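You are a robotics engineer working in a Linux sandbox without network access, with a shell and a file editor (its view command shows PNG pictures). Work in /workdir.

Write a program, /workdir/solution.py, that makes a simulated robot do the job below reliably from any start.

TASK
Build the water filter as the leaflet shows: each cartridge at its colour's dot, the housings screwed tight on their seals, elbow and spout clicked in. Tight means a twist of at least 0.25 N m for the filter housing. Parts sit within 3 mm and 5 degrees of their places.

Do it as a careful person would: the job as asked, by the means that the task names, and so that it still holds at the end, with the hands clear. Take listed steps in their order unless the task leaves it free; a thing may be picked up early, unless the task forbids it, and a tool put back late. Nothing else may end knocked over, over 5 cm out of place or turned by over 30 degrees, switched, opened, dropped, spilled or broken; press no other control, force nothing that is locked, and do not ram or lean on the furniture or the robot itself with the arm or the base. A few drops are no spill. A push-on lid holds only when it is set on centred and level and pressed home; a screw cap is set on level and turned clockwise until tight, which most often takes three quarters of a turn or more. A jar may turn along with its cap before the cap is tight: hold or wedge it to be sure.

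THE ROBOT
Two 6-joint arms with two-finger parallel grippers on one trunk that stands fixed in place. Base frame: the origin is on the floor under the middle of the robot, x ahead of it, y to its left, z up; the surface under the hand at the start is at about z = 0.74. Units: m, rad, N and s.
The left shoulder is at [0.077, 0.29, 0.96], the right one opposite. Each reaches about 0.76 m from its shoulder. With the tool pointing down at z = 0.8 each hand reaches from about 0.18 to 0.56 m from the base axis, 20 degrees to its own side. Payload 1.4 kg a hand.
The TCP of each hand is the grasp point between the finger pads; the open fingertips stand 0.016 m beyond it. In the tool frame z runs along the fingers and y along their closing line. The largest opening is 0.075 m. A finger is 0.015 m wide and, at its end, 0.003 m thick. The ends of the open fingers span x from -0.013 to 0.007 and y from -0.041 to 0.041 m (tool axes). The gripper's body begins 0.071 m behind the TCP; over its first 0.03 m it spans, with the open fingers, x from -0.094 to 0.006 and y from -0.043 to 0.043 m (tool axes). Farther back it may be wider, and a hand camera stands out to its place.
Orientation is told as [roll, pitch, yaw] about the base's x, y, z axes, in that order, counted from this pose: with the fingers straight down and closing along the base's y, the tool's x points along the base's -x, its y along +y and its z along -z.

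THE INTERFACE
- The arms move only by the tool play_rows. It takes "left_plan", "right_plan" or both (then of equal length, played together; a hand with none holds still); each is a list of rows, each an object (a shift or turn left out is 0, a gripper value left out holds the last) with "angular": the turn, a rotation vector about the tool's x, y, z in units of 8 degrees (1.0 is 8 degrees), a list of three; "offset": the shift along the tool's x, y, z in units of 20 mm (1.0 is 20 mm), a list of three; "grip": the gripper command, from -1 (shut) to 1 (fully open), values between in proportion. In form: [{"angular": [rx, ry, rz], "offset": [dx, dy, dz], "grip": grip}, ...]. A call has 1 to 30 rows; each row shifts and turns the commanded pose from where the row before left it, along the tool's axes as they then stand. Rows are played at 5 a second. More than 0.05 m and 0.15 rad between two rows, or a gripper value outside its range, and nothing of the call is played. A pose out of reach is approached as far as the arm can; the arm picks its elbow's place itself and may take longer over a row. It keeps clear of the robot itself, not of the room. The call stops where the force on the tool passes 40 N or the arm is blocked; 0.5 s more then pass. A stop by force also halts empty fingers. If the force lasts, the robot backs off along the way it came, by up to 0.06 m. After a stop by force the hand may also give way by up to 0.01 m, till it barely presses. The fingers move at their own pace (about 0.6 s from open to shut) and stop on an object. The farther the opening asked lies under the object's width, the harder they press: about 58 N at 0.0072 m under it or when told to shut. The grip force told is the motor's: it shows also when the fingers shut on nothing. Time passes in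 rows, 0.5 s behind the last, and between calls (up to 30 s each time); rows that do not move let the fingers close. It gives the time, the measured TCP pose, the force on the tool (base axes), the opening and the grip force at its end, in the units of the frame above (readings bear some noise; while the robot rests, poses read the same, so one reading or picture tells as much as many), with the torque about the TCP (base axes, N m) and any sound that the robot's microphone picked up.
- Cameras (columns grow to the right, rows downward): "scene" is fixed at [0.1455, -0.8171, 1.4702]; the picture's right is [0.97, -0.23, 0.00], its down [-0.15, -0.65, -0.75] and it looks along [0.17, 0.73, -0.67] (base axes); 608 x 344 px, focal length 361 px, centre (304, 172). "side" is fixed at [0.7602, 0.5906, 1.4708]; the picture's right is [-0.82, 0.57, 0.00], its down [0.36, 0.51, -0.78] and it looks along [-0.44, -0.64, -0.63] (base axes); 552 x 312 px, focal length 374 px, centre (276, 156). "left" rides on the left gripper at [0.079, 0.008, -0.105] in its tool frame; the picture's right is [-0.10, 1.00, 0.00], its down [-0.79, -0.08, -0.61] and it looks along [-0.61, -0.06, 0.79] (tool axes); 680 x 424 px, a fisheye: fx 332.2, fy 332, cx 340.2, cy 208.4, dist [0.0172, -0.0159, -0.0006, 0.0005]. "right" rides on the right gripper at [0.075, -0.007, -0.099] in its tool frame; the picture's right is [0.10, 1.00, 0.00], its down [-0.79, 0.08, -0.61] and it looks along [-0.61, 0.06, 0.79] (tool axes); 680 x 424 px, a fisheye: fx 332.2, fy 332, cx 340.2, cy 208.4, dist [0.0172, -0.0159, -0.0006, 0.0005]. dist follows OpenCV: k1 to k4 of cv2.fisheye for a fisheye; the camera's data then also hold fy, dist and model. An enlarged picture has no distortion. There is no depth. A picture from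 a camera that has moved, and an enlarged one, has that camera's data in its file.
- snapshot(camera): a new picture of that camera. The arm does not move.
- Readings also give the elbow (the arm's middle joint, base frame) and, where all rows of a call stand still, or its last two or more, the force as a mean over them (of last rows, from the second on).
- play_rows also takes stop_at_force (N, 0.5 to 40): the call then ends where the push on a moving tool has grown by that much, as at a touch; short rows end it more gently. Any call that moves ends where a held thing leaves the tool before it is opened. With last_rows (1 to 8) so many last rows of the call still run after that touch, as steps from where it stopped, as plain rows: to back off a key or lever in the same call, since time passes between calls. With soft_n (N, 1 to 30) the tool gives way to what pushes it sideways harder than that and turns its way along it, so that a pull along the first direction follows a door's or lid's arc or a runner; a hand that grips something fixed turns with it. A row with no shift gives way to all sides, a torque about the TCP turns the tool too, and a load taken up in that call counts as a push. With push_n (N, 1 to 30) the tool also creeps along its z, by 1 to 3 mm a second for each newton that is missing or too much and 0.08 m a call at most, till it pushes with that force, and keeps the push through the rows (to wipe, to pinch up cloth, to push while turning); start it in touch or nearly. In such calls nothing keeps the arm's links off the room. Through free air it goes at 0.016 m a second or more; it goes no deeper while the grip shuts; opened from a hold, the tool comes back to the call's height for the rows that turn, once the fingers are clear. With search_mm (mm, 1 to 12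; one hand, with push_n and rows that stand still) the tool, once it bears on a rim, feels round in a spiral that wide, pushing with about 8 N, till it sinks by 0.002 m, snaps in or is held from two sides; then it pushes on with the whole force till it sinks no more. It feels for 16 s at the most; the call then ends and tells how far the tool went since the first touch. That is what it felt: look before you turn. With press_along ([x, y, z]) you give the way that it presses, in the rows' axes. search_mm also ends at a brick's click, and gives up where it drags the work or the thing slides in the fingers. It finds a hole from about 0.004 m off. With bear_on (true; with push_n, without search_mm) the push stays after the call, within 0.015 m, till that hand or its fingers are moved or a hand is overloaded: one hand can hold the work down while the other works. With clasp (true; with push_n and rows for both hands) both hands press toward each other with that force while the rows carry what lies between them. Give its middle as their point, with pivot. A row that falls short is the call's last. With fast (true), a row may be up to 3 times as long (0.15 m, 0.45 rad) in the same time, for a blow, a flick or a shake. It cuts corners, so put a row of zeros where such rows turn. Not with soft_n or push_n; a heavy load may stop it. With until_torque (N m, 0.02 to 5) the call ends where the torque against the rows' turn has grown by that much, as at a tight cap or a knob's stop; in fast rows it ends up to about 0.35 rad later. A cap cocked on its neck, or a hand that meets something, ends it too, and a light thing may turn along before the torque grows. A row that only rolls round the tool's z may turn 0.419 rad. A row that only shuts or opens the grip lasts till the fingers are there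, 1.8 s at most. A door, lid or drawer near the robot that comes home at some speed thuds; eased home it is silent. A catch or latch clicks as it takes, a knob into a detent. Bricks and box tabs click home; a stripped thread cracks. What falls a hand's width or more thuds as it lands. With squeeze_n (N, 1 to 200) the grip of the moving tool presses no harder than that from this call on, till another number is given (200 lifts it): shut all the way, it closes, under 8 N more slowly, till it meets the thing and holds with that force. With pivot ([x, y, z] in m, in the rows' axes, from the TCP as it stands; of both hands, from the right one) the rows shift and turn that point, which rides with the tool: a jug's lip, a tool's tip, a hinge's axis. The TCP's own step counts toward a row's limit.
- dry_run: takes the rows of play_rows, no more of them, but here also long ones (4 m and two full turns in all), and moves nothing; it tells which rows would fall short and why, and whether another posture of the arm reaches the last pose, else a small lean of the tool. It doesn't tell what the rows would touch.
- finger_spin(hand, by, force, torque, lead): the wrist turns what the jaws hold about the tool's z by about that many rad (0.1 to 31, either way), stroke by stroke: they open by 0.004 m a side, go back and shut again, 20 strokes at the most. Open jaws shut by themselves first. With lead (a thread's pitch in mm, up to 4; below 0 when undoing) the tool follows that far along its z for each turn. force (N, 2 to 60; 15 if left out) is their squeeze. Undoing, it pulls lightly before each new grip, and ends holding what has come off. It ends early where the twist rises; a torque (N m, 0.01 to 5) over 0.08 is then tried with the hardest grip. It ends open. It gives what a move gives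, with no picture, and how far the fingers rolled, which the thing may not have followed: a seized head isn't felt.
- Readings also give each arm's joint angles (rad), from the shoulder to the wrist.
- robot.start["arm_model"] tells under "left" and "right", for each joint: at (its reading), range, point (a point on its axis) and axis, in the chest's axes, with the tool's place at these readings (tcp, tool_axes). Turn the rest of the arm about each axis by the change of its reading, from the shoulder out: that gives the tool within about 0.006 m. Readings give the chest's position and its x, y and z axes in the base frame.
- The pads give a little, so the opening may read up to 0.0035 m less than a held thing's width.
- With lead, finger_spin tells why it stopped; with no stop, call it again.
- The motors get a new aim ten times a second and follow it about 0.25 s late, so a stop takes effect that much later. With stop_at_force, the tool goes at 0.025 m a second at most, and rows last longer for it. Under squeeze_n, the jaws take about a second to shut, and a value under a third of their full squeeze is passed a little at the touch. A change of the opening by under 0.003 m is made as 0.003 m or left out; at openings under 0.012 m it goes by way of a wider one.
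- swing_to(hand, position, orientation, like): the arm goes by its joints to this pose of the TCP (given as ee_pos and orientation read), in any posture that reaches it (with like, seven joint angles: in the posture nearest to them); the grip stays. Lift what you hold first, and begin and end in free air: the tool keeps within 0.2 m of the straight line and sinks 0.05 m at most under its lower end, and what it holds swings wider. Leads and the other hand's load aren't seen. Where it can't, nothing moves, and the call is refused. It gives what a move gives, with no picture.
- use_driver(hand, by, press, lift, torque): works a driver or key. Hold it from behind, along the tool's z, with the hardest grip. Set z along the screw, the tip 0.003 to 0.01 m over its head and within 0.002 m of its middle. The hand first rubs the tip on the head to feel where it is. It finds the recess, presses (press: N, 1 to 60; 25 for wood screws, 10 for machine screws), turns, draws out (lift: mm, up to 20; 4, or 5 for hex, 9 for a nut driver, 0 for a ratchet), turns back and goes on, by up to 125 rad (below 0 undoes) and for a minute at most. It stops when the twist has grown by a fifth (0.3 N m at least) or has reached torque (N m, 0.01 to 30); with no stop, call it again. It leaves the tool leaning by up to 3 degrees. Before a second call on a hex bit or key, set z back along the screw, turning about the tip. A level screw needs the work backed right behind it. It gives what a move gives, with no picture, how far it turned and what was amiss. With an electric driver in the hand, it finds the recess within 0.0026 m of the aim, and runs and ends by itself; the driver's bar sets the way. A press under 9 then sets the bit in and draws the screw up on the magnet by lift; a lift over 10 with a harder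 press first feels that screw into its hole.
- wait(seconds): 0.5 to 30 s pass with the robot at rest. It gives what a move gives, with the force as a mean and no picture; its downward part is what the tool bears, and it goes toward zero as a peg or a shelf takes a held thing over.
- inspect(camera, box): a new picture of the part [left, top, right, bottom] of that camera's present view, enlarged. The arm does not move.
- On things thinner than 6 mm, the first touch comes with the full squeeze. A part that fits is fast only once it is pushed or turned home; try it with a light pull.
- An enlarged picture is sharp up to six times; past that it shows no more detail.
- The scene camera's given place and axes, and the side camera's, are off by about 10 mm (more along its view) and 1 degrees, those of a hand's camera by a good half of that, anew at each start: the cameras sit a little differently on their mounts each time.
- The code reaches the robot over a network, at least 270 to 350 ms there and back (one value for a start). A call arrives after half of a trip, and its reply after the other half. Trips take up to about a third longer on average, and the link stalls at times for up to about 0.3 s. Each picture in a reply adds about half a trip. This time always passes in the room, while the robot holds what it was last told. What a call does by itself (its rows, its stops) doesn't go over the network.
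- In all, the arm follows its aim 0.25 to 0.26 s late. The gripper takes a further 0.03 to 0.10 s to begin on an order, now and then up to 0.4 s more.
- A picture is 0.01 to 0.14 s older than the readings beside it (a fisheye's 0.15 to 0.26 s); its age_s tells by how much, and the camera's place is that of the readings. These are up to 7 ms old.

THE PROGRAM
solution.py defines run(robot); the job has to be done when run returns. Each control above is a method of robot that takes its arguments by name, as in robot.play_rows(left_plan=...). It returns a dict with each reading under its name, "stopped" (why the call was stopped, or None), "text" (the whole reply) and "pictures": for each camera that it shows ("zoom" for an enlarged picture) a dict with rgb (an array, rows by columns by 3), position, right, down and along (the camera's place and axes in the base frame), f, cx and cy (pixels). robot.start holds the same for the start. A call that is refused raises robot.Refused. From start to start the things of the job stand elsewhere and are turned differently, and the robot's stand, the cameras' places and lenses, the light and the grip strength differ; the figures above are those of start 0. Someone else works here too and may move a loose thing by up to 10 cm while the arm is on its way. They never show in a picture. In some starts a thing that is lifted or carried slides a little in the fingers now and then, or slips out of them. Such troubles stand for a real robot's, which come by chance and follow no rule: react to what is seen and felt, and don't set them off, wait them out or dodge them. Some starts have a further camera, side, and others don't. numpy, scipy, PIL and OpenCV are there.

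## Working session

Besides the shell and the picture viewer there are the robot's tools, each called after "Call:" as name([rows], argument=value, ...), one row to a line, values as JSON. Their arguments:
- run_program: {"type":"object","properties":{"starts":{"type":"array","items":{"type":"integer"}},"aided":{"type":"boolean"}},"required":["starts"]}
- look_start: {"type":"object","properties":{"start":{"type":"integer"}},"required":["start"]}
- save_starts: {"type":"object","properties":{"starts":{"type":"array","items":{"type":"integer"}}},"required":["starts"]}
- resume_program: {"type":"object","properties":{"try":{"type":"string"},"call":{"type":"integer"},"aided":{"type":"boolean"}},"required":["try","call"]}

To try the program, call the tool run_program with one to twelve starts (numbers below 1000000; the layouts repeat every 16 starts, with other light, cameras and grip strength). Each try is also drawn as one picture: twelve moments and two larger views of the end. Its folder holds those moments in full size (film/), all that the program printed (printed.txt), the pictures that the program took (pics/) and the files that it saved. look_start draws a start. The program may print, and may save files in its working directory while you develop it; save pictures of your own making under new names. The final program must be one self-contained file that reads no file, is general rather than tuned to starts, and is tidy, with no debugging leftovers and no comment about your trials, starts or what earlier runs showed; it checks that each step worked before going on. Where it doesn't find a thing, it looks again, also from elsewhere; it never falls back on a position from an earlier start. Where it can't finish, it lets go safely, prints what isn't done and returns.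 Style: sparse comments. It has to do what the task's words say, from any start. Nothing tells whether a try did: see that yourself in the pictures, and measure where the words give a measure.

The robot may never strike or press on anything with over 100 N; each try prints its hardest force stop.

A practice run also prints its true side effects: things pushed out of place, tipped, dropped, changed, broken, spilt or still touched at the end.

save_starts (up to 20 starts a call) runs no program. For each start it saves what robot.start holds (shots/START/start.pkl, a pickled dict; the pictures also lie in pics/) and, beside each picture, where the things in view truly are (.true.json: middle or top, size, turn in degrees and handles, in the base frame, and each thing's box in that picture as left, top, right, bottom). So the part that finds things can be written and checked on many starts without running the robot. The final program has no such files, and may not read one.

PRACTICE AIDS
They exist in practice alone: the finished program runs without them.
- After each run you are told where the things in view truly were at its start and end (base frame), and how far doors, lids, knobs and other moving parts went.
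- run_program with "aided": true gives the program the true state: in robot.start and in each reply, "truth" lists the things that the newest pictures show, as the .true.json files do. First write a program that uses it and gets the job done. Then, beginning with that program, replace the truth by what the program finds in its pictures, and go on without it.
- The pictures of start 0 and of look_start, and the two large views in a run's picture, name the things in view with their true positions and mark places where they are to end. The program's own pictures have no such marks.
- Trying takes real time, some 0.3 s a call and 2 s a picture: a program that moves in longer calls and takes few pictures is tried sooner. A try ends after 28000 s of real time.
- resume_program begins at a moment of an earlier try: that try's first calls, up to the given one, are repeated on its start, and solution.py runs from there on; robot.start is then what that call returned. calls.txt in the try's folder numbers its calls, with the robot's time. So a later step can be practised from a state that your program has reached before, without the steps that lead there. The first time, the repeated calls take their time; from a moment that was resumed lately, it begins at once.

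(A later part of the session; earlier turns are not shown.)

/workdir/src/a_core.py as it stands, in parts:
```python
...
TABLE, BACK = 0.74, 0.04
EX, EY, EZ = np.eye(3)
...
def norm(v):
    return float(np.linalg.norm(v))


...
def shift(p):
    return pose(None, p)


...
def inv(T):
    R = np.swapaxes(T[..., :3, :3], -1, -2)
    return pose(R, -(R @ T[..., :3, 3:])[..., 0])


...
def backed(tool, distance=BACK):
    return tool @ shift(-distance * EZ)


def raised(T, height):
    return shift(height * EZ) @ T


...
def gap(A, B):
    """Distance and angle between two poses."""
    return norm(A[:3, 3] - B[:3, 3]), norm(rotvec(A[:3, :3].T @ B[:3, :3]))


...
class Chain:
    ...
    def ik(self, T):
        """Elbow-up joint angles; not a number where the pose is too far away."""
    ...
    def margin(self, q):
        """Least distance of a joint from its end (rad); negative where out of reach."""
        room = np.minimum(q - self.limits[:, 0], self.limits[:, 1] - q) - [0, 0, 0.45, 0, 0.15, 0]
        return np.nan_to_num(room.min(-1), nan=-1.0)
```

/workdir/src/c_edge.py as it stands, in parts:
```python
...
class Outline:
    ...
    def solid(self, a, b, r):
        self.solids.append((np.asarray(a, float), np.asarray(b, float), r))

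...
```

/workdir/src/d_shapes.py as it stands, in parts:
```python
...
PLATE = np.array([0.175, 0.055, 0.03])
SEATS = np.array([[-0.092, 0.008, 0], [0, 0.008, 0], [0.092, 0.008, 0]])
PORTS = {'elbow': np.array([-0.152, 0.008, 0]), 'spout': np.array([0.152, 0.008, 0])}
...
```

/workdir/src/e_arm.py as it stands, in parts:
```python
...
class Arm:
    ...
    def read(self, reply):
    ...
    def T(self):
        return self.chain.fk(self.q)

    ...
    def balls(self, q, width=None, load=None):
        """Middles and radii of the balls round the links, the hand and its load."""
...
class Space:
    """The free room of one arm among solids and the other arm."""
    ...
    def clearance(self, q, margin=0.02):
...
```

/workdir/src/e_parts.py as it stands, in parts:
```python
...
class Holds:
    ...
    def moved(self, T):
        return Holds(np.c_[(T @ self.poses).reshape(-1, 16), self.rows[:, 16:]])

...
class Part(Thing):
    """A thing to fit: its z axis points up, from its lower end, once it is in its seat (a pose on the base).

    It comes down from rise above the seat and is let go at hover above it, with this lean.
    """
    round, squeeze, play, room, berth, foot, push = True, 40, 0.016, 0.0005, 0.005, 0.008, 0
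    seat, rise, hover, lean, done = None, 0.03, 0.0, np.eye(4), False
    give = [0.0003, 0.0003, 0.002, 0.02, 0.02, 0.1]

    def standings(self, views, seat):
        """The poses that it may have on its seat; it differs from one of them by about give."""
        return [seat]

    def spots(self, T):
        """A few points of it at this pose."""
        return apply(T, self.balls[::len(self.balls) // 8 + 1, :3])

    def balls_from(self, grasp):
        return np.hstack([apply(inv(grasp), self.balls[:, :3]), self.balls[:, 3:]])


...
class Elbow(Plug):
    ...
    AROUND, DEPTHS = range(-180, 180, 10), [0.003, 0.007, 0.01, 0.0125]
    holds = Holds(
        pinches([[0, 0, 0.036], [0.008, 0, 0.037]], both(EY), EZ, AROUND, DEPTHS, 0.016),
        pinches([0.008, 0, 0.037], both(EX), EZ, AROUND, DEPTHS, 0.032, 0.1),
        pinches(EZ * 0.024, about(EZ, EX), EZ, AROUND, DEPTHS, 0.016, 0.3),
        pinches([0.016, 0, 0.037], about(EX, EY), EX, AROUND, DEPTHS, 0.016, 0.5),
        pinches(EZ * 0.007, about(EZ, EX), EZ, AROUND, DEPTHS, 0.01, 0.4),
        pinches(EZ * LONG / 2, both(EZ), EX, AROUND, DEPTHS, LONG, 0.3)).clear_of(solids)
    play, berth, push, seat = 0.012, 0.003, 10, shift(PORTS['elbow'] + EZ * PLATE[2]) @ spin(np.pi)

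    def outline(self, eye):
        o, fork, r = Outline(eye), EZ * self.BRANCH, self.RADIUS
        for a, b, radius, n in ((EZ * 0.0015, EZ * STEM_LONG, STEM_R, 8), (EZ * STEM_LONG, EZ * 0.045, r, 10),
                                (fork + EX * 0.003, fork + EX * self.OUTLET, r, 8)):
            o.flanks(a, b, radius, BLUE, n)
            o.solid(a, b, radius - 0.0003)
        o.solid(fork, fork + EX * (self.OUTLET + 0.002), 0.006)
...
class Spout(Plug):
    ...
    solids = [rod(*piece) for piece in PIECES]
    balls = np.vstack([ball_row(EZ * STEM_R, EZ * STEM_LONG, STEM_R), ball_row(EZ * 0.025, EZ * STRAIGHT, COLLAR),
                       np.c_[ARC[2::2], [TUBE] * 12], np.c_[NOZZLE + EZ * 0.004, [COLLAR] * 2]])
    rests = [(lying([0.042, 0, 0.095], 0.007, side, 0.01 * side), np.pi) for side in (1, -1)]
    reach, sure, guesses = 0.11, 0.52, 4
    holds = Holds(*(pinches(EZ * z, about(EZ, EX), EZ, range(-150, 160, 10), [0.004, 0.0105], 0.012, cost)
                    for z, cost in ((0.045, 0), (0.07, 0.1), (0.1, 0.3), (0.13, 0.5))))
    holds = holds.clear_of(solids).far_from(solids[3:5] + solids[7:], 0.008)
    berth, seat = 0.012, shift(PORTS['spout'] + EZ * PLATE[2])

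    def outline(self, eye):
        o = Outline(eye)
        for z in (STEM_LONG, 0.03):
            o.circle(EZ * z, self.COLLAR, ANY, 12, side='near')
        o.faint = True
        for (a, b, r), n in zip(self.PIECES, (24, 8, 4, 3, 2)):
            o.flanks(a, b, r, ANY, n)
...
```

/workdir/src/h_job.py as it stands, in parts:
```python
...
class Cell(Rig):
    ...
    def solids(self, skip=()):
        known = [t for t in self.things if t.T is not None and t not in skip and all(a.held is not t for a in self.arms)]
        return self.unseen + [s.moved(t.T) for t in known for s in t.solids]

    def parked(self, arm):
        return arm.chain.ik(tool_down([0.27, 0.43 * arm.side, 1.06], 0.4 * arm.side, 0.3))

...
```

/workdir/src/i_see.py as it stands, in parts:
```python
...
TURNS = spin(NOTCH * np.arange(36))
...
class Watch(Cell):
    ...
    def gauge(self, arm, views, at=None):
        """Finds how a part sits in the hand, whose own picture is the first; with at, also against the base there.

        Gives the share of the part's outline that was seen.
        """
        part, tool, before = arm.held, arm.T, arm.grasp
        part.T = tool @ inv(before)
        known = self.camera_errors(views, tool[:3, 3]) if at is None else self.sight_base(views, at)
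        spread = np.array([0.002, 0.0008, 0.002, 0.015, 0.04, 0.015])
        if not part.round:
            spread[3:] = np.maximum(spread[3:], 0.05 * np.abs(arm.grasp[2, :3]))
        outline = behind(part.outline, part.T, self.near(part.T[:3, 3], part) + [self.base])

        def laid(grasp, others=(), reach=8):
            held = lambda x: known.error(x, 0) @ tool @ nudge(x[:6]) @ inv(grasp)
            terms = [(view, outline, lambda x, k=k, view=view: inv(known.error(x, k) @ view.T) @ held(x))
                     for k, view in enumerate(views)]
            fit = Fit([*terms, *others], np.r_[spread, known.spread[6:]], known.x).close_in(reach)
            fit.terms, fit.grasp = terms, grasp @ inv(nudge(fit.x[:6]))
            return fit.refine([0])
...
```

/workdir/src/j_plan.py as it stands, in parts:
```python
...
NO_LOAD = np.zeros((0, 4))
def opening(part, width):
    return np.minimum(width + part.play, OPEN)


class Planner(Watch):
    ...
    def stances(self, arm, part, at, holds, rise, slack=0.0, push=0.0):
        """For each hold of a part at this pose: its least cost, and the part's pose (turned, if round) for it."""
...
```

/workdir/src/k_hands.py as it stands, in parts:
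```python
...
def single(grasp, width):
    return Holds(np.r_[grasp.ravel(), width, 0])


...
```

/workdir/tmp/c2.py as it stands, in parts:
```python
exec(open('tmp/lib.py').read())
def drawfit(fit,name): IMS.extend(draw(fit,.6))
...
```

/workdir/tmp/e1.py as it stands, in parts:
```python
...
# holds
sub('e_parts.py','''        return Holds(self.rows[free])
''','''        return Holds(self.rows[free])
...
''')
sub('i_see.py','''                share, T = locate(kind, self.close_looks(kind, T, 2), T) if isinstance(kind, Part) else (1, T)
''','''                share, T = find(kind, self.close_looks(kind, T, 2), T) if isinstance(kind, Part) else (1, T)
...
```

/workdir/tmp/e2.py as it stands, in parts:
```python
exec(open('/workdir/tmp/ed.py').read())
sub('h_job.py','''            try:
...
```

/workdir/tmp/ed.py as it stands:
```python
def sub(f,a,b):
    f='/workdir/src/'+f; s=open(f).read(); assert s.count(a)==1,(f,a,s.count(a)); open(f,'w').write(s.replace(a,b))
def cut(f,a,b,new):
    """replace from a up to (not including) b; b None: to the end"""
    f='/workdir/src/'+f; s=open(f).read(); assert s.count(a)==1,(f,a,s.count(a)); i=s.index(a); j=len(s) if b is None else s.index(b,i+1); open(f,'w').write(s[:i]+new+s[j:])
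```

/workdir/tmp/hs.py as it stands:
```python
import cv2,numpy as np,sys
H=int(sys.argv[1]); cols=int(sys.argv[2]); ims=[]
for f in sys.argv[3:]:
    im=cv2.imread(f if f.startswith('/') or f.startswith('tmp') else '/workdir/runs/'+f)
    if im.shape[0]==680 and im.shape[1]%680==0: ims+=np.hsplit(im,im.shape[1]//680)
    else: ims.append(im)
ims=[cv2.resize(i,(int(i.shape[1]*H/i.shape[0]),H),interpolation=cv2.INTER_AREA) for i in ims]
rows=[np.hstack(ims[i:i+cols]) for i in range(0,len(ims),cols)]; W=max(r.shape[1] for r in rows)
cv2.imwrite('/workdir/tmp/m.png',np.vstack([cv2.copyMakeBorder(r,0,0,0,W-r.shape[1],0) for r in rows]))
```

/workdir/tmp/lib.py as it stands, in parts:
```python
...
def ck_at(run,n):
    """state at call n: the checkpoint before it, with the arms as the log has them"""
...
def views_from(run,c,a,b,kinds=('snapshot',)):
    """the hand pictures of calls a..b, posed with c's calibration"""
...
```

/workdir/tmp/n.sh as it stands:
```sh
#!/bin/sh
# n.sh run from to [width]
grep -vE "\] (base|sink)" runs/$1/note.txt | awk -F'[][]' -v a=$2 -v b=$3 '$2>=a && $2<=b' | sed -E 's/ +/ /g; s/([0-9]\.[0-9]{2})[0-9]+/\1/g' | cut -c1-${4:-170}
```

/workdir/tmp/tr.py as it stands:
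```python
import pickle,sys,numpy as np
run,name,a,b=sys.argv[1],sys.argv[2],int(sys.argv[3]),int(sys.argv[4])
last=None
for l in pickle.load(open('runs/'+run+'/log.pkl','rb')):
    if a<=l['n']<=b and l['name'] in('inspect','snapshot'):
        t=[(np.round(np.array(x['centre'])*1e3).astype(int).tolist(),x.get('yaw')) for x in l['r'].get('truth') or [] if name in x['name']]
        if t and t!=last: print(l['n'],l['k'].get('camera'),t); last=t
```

```bash
cd /workdir && python - <<'E'
exec(open('tmp/ed.py').read())
sub('i_see.py',"""        spread = np.array([0.002, 0.0008, 0.002, 0.015, 0.04, 0.015])
        if not part.round:
            spread[3:] = np.maximum(spread[3:], 0.05 * np.abs(arm.grasp[2, :3]))
""","""        spread = np.r_[0.002, 0.0008, 0.002, np.maximum([part.rock, 0.04, part.rock], part.roll * np.abs(before[2, :3]))]
""")
sub('e_parts.py',"""    It comes down from rise above the seat and is let go at hover above it, with this lean.
""","""    It comes down from rise above the seat and is let go at hover above it, with this lean.
    Between the pads it may rock, and roll about its own axis, by so many rad.
""")
sub('e_parts.py',"""    give = [0.0003, 0.0003, 0.002, 0.02, 0.02, 0.1]
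""","""    rock, roll, give = 0.015, 0.0, [0.0003, 0.0003, 0.002, 0.02, 0.02, 0.1]
""")
sub('e_parts.py',"    play, berth, push, seat = 0.012, 0.003, 10, shift(","    play, berth, push, rock, seat = 0.012, 0.003, 10, 0.005, shift(")
sub('e_parts.py',"    berth, seat = 0.012, shift(PORTS['spout']","    berth, roll, seat = 0.012, 0.05, shift(PORTS['spout']")
E
sh tmp/n.sh 058_start77 75 135 150 | grep -v "sink\|lasso\|poke"; echo; sh tmp/n.sh 058_start82 205 262 150; python tmp/tr.py 058_start82 black 205 262
```

```text
[85] on base seal [0.62, 0.22] 88 [-1.14 7.42 29.60 -7.83 11.84 -0.17]
[86] DONE seal [('red seal', [-20.2, -206.3, 11.0], -86.0, [0.05, 0.05, 0.00]), ('red seal', [62.3, -172.2, 11.0], -86.0, [0.05, 0.05, 0.00]), ('red s
[86] CHECKPOINT
[86] choose [[0.8, 0.8], [0.8, 0.8]]
[90] pick seal left 1.0 [-1.08 -2.01 0. ]
[95] seize [ 0.34 -0.12 0.96 1.82 5.26 -2.45] 0.00 0.00
[97] gauge seal 0.94 54 [ -0.66 -1.04 -4.19 -14.16 -13.29 0.46] [ 0. 0. 0. 0. 0. 0. -0. 0. 0.]
[97] TROUBLE fit_seal Trouble('no way was found to pass the seal to the other hand') 
[100] gauge seal 0.98 84 [ 0.40 0.59 0.34 -8.50 10.73 -1.84] [ 0. 0. 0. 0.91 0.15 0.18 0.64 0.17 -0.26]
[105] gauge seal 0.77 109 [ -1.64 0.20 2.14 5.07 -24.76 2.56] [-0.03 -0.31 -0.70 0.91 -0.25 0.41 -1.48 -2.54 1.00 ]
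[118] on base seal [0.29, 0.54] 116 [ -89.94 11.09 40.90 -320.06 201.22 0.53]
[131] on base seal [0.22, 0.62] 129 [ -90.76 11.40 40.22 -303.74 192.50 -3.56]

[211] gauge first 0.35 90
[211] gauge black cartridge 0.53 98 [ 17.07 -0.41 10.10 12.63 100.58 -24.58 ] [-0.33 0.34 -4.15 0.42 -1.24 2.01 -3.44 -3.70 4.65]
[217] gauge first 0.49 105
[217] gauge black cartridge 0.78 113 [10.40 -0.40 7.23 -0.24 39.16 3.79] [ 0.55 0.47 -0.15 0.02 -0.01 0.16 1.39 -3.81 0.30]
[223] gauge black cartridge 0.82 126 [ 0.90 -0.08 -0.65 -2.58 -100.32 4.95] [-0.08 -0.30 1.85 -0.16 0.37 -0.85 1.90 -4.48 0.08]
[231] left 16.2
[231] TROUBLE fit_cartridge Trouble('the black cartridge did not go down on its seat') 
[236] gauge black cartridge 0.88 94 [ 3.09 -0.21 -0.24 -0.68 -70.09 1.39 ] [ 0. 0. 0. 0.39 0.45 0.27 -0.45 -1.18 0.10]
[244] gauge first 0.59 122
[244] gauge black cartridge 0.59 122 [-1.93 0.79 -0.72 -3.12 -3.61 3.05] [ 0.01 0.36 -0.64 -1.01 -0.58 -1.65 4.50 -3.15 3.53]
[255] left 0.6
[262] on base black cartridge [0.99, 0.46] 126 [ 0.31 8.36 46.03 2.92 -4.73 0.00]
207 left [([506, -27, 849], -162.0)]
209 right [([506, -28, 849], -162.0)]
213 left [([502, -22, 849], -162.0)]
219 left [([497, -13, 839], -161.0)]
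234 left [([497, -20, 856], -162.0)]
236 right [([497, -21, 858], -162.0)]
239 left [([499, -18, 864], -141.0)]
244 right [([498, -17, 860], -141.0)]
260 right [([499, -16, 835], -142.0)]
```

```bash
cd /workdir && python tmp/tr.py 058_start78 housing 230 262 | cut -c1-150; python tmp/tr.py 058_start80 housing 300 340| cut -c1-150; python tmp/tr.py 058_start84 elbow 500 600; python tmp/tr.py 058_start86 spout 600 690;  sh tmp/n.sh 058_start78 660 700 150 | grep -v "sink\|snap [0-9]"; python tmp/tr.py 058_start78 spout 660 700; sh tmp/n.sh 058_start82 670 700 150; python tmp/tr.py 058_start82 elbow 660 700; sh tmp/n.sh 058_start86 252 264 150;sh tmp/n.sh 058_start73 396 404 150
```

```text
241 right [([276, 254, 769], 163.0), ([411, 375, 769], -164.0), ([506, 237, 769], -35.0)]
247 left [([276, 254, 769], 163.0), ([411, 375, 769], -164.0), ([549, 310, 769], 66.0)]
301 right [([292, 150, 769], -91.0), ([327, 360, 769], 28.0), ([426, 126, 769], 106.0)]
325 left [([311, 66, 769], -165.0), ([327, 360, 769], 28.0), ([426, 126, 769], 106.0)]
500 right [([569, -308, 748], -119.0)]
592 right [([509, -348, 748], -119.0)]
613 left [([583, -199, 747], -97.0)]
[662] gauge spout 0.86 52 [-0.22 -0.08 0.08 -6.36 -2.39 -4.13] [ 0. 0. 0. -0. -0. -0. -0. -0. -0.]
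[665] gauge spout 0.69 173 [-0.41 0.04 1.38 7.28 -0.97 0.60] [ 0. 0. 0. 0.14 0.75 -0.21 -1.12 0.28 0.28]
[668] seize [-0.26 0.81 0.23 -0.80 -3.66 -3.02] 0.01 0.01
[671] gauge spout 0.77 80 [ -0.34 0.82 0.80 -7.33 16.14 -11.84] [ 0. 0. 0. 0. -0. 0. 0. -0. 0.]
[678] gauge first 0.44 60
[678] gauge spout 0.58 88 [ -0.70 1.28 -0.75 564.64 -5.18 -463.50] [ 0.33 -0.13 0.25 0.97 0.95 0.39 0.17 -5.14 0.18]
[678] TROUBLE plug_in Trouble('the spout has swung in the fingers') 
[682] gauge first 0.46 130
[682] gauge spout 0.76 130 [ 0.38 -1.24 1.77 -554.47 -3.48 478.38] [ 0. 0. 0. -0.94 0.27 0.72 0.57 -0.24 -0.13]
[688] gauge spout 0.71 77 [-0.03 1.54 -1.97 1.47 -3.74 4.07] [ 0.12 -0.12 0.72 0.00 0.37 -0.69 0.21 -1.00 -0.32]
[696] left 1.6
662 right [([449, 165, 1152], 10.0)]
664 right [([448, 165, 1153], 10.0)]
671 left [([446, 165, 1153], 10.0)]
676 left [([368, 149, 891], 118.0)]
680 left [([368, 148, 895], 118.0)]
682 right [([369, 148, 895], 118.0)]
686 left [([369, 149, 893], 118.0)]
700 left [([370, 150, 866], 118.0)]
[674] seize [-0.06 -0.30 -0.6 1.57 -2.04 -3.42] 0.00 0.01
[676] gauge first 1.0 11
[676] gauge elbow 1.0 11 [ -0.02 -0.02 -0.02 -14.99 -2.62 -4.82] [ 0. 0. 0. -0. 0. -0. 0. -0. -0.]
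[678] gauge elbow 0.78 67 [ 0.38 0.49 -0.04 -11.86 16.29 5.28] [ 0. 0. 0. 0.02 0.10 -0.22 -0.05 0.21 -0.37 ]
[678] hand over elbow right
[682] STOPPED stopped in row 7 (right hand): the held thing left the tool; the commanded pose is now the measured one
[682] SOUND heard: thud ['stopped', 'text', 'time_s', 'chest position', 'chest axes', 'heard', 'truth', 'pictures']
[682] TROUBLE plug_in Lost('the elbow slipped out of the fingers') 
662 right [([444, -380, 748], -62.0)]
676 right [([447, -381, 779], -62.0)]
678 left [([448, -381, 780], -63.0)]
687 right [([539, -285, 748], -153.0)]
[256] seize [2.70 1.78 0.24 1.13 6.73 6.87] 0.05 0.05
[258] gauge first 0.36 84
[258] gauge second 0.36 84
[258] gauge housing 0.36 84 [ 0.01 0.12 -0.26 0.52 7.21 0.46] [ 0. 0. 0. -0. -0. -0. -0. -0. 0.]
[260] gauge first 0.57 165
[260] gauge housing 0.57 165 [ 1.97 0.74 -0.06 3.22 4.96 2.81] [ 0. 0. 0. -0.35 -0.77 0.39 0.43 -0.09 -0.42]
[398] seize [-0.34 0.20 -0.87 2.09 2.30 -2.02] 0.05 0.05
[400] gauge first 0.46 77
[400] gauge second 0.46 77
[400] gauge housing 0.46 77 [-0.77 0.23 -2.55 3.22 2.44 9.02] [ 0. 0. 0. 0. 0. 0. 0. 0. -0.]
[403] gauge housing 0.67 173 [-0.02 -0.87 0.19 0.79 5.93 4.03] [ 0. 0. 0. 1.86 -0.38 0.75 -0.24 -0.00 1.19]
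```

```bash
cd /workdir && sh tmp/n.sh 058_start82 190 211 150; python tmp/hs.py 400 4 058_start82/f211_gauge.jpg 058_start82/f217_gauge.jpg 058_start82/f223_gauge.jpg 058_start82/f236_gauge.jpg 058_start82/f244_gauge.jpg
```

```text
[192] on base seal [0.59, 0.6] 75 [ 91.62 7.28 28.97 -29.29 34.85 1.00 ]
[193] DONE seal [('red seal', [-93.0, 8.0, 32.0], -30.0, [0.05, 0.05, 0.00]), ('red seal', [0.0, 9.0, 32.0], -145.0, [0.05, 0.05, 0.00]), ('red seal',
[193] CHECKPOINT
[196] pick black cartridge left 0.7 [-2.18 1.40 0. ]
[201] seize [-0.87 -0.20 -0.69 0.80 -3.41 1.84] 0.03 0.03
[203] gauge first 0.5 42
[203] gauge black cartridge 1.0 40 [-4.01 0.03 -1.34 5.54 0.53 -9.39] [ 0. 0. 0. -0. -0. -0. -0. -0. -0.]
[211] gauge first 0.35 90
[211] gauge black cartridge 0.53 98 [ 17.07 -0.41 10.10 12.63 100.58 -24.58 ] [-0.33 0.34 -4.15 0.42 -1.24 2.01 -3.44 -3.70 4.65]
```

View /workdir/tmp/m.png

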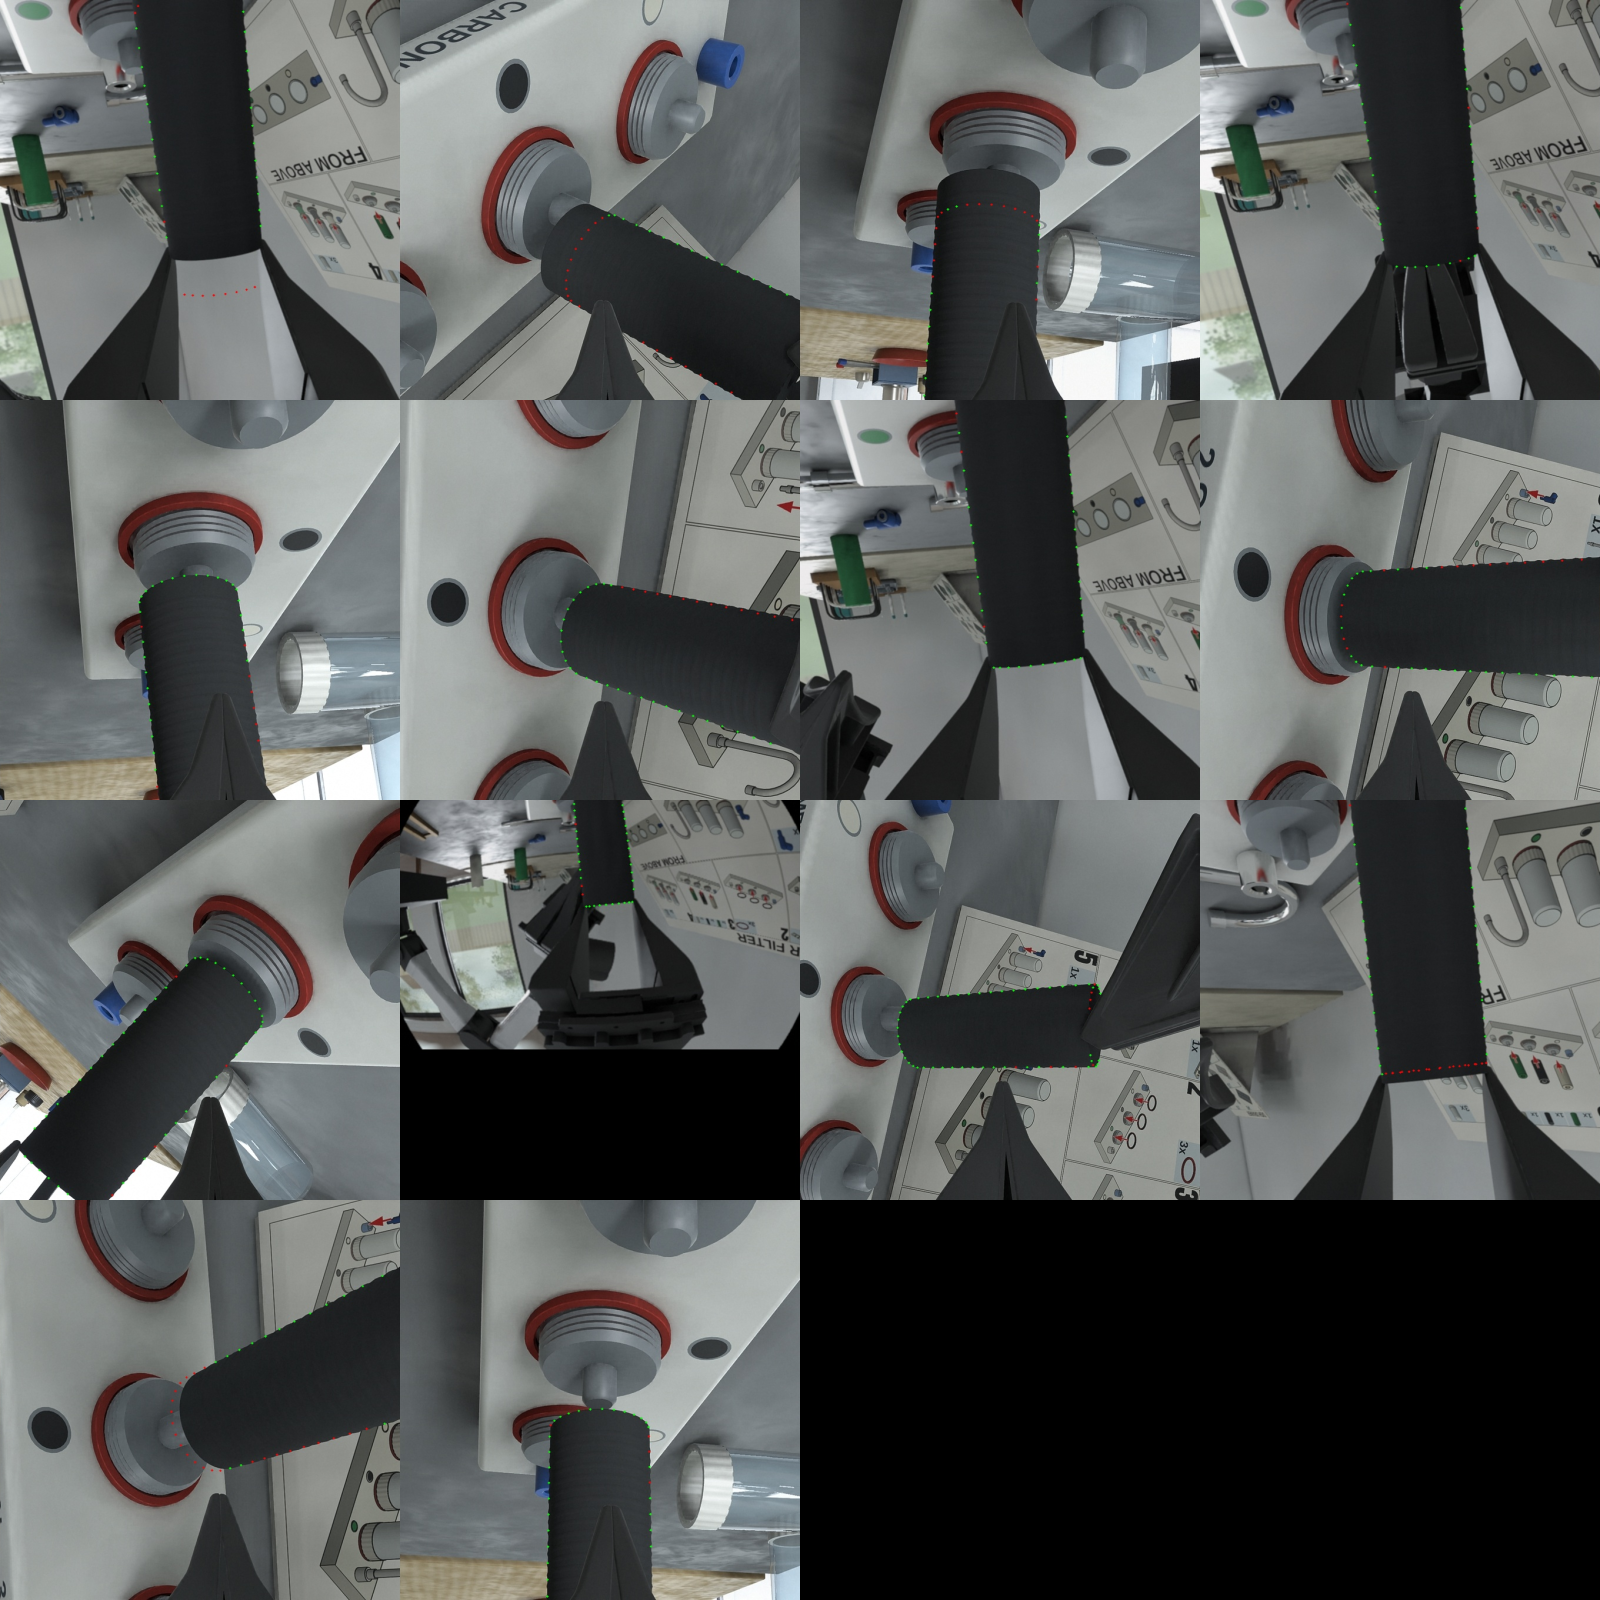

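```bash
cd /workdir && cat > tmp/e1.py <<'E'
exec(open('tmp/lib.py').read())
def drawfit(*a): pass
for run,ns,ng,seat in (('runs/058_start77',95,97,0),('runs/057_start69',None,128,2),('runs/057_start76',None,65,1)):
    if ns is None: ns=ng-2
    c=ck_at(run,ns); a=min(c.arms,key=lambda a:a.width); part=min([s for s in c.seals if not s.done],key=lambda h:norm(h.T[:3,3]-a.T[:3,3]))
    part.seat=shift(SEATS[seat]+EZ*PLATE[2])
    H=(TURNS[:,None]@part.holds.poses).reshape(-1,4,4); g=inv(part.T)@a.T
    d=[ (gap(h,g)[0]*10+gap(h,g)[1]) for h in H]; k=int(np.argmin(d))%len(part.holds.poses); g0=part.holds.poses[k]; print(run,min(d),k,g0[:3,2])
    c2=ck_at(run,ng); a=getattr(c2,a.name); c=c2; part=c.seals[[norm(s.T[:3,3]-part.T[:3,3])<1e-6 for s in c.seals].index(True)]; part.seat=shift(SEATS[seat]+EZ*PLATE[2])
    a.held,a.grasp,a.span=part,g0,.004
    at=c.base.T@raised(part.seat,part.hover)
    V=views_from(run,c,ng,ng,('inspect',)); c.gauge(a,V)
    for nm,g in (('nominal',g0),('gauged',a.grasp)):
        hold=single(g,.004).moved(part.lean)
        print(nm,c.stances(a,part,at,hold,part.rise,slack=.003)[0])
        tools=(at@TURNS)@hold.poses[0]
        steps=[tools, backed(tools), raised(tools, part.rise), backed(tools, BACK / 2), raised(tools, part.rise / 2)]
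        q=np.array([a.chain.ik(T) for T in steps]); m=a.chain.margin(q).min(0); ok=m>0.0
        print(' margin',m[ok].round(2))
        other=c.other(a); parked, solids = other.balls(c.parked(other), load=NO_LOAD), c.solids([part])
        for k,(own,span) in enumerate([(1, 1), (1, 1), (0, 0), (1, 1), (0, 0)]):
            sp=Space(a, solids + [solid.moved(at) for solid in part.solids] * own, parked, opening(part,.004) if span else .004, NO_LOAD)
            print(' ',k,(sp.clearance(q[k,ok],-1)*1e3).round(1))
E
python tmp/e1.py | cut -c1-200
```

```text
runs/058_start77 4.954609438814554 47 [ 0.      0.2588 -0.9659]
gauge first 0.0 0
gauge second 0.0 0
gauge seal 0.0 0 [0. 0. 0. 0. 0. 0.] [0. 0. 0. 0. 0. 0. 0. 0. 0.]
nominal [inf]
 margin []
  0 []
  1 []
  2 []
  3 []
  4 []
gauged [inf]
 margin []
  0 []
  1 []
  2 []
  3 []
  4 []
runs/057_start69 2.7667540328082607 61 [ 0.     -0.342  -0.9397]
gauge first 0.0 0
gauge second 0.0 0
gauge seal 0.0 0 [ 0.  0.  0.  0. -0.  0.] [0. 0. 0.]
nominal [inf]
 margin []
  0 []
  1 []
  2 []
  3 []
  4 []
gauged [inf]
 margin []
  0 []
  1 []
  2 []
  3 []
  4 []
runs/057_start76 0.06469126040960502 52 [ 0.  0. -1.]
gauge first 0.53 53
gauge seal 0.78 51 [  0.5437  -0.8537  -5.9835 -14.4983 -14.5027  -5.6142] [ 0.  0.  0. -0. -0. -0. -0. -0. -0.]
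nominal [0.0606]
 margin [0.21 0.36 0.46 0.41 0.23 0.05]
  0 [2.4 2.4 2.5 2.3 2.6 2.3]
  1 [27.2 27.2 27.2 27.2 27.2 27.2]
  2 [30.9 30.9 30.9 30.9 30.9 30.9]
  3 [9.6 9.6 9.6 9.6 9.6 9.7]
  4 [18.3 18.3 18.3 18.3 18.3 18.3]
gauged [inf]
 margin [0.01 0.24 0.39 0.5  0.43 0.25 0.06]
  0 [-3.2 -3.2 -3.2 -3.2 -3.2 -3.2 -3.2]
  1 [21. 21. 21. 21. 21. 21. 21.]
  2 [26.8 26.8 26.8 26.8 26.8 26.8 26.8]
  3 [5.8 5.8 5.8 5.8 5.8 5.8 5.8]
  4 [16.4 16.4 16.4 16.4 16.4 16.4 16.4]
```

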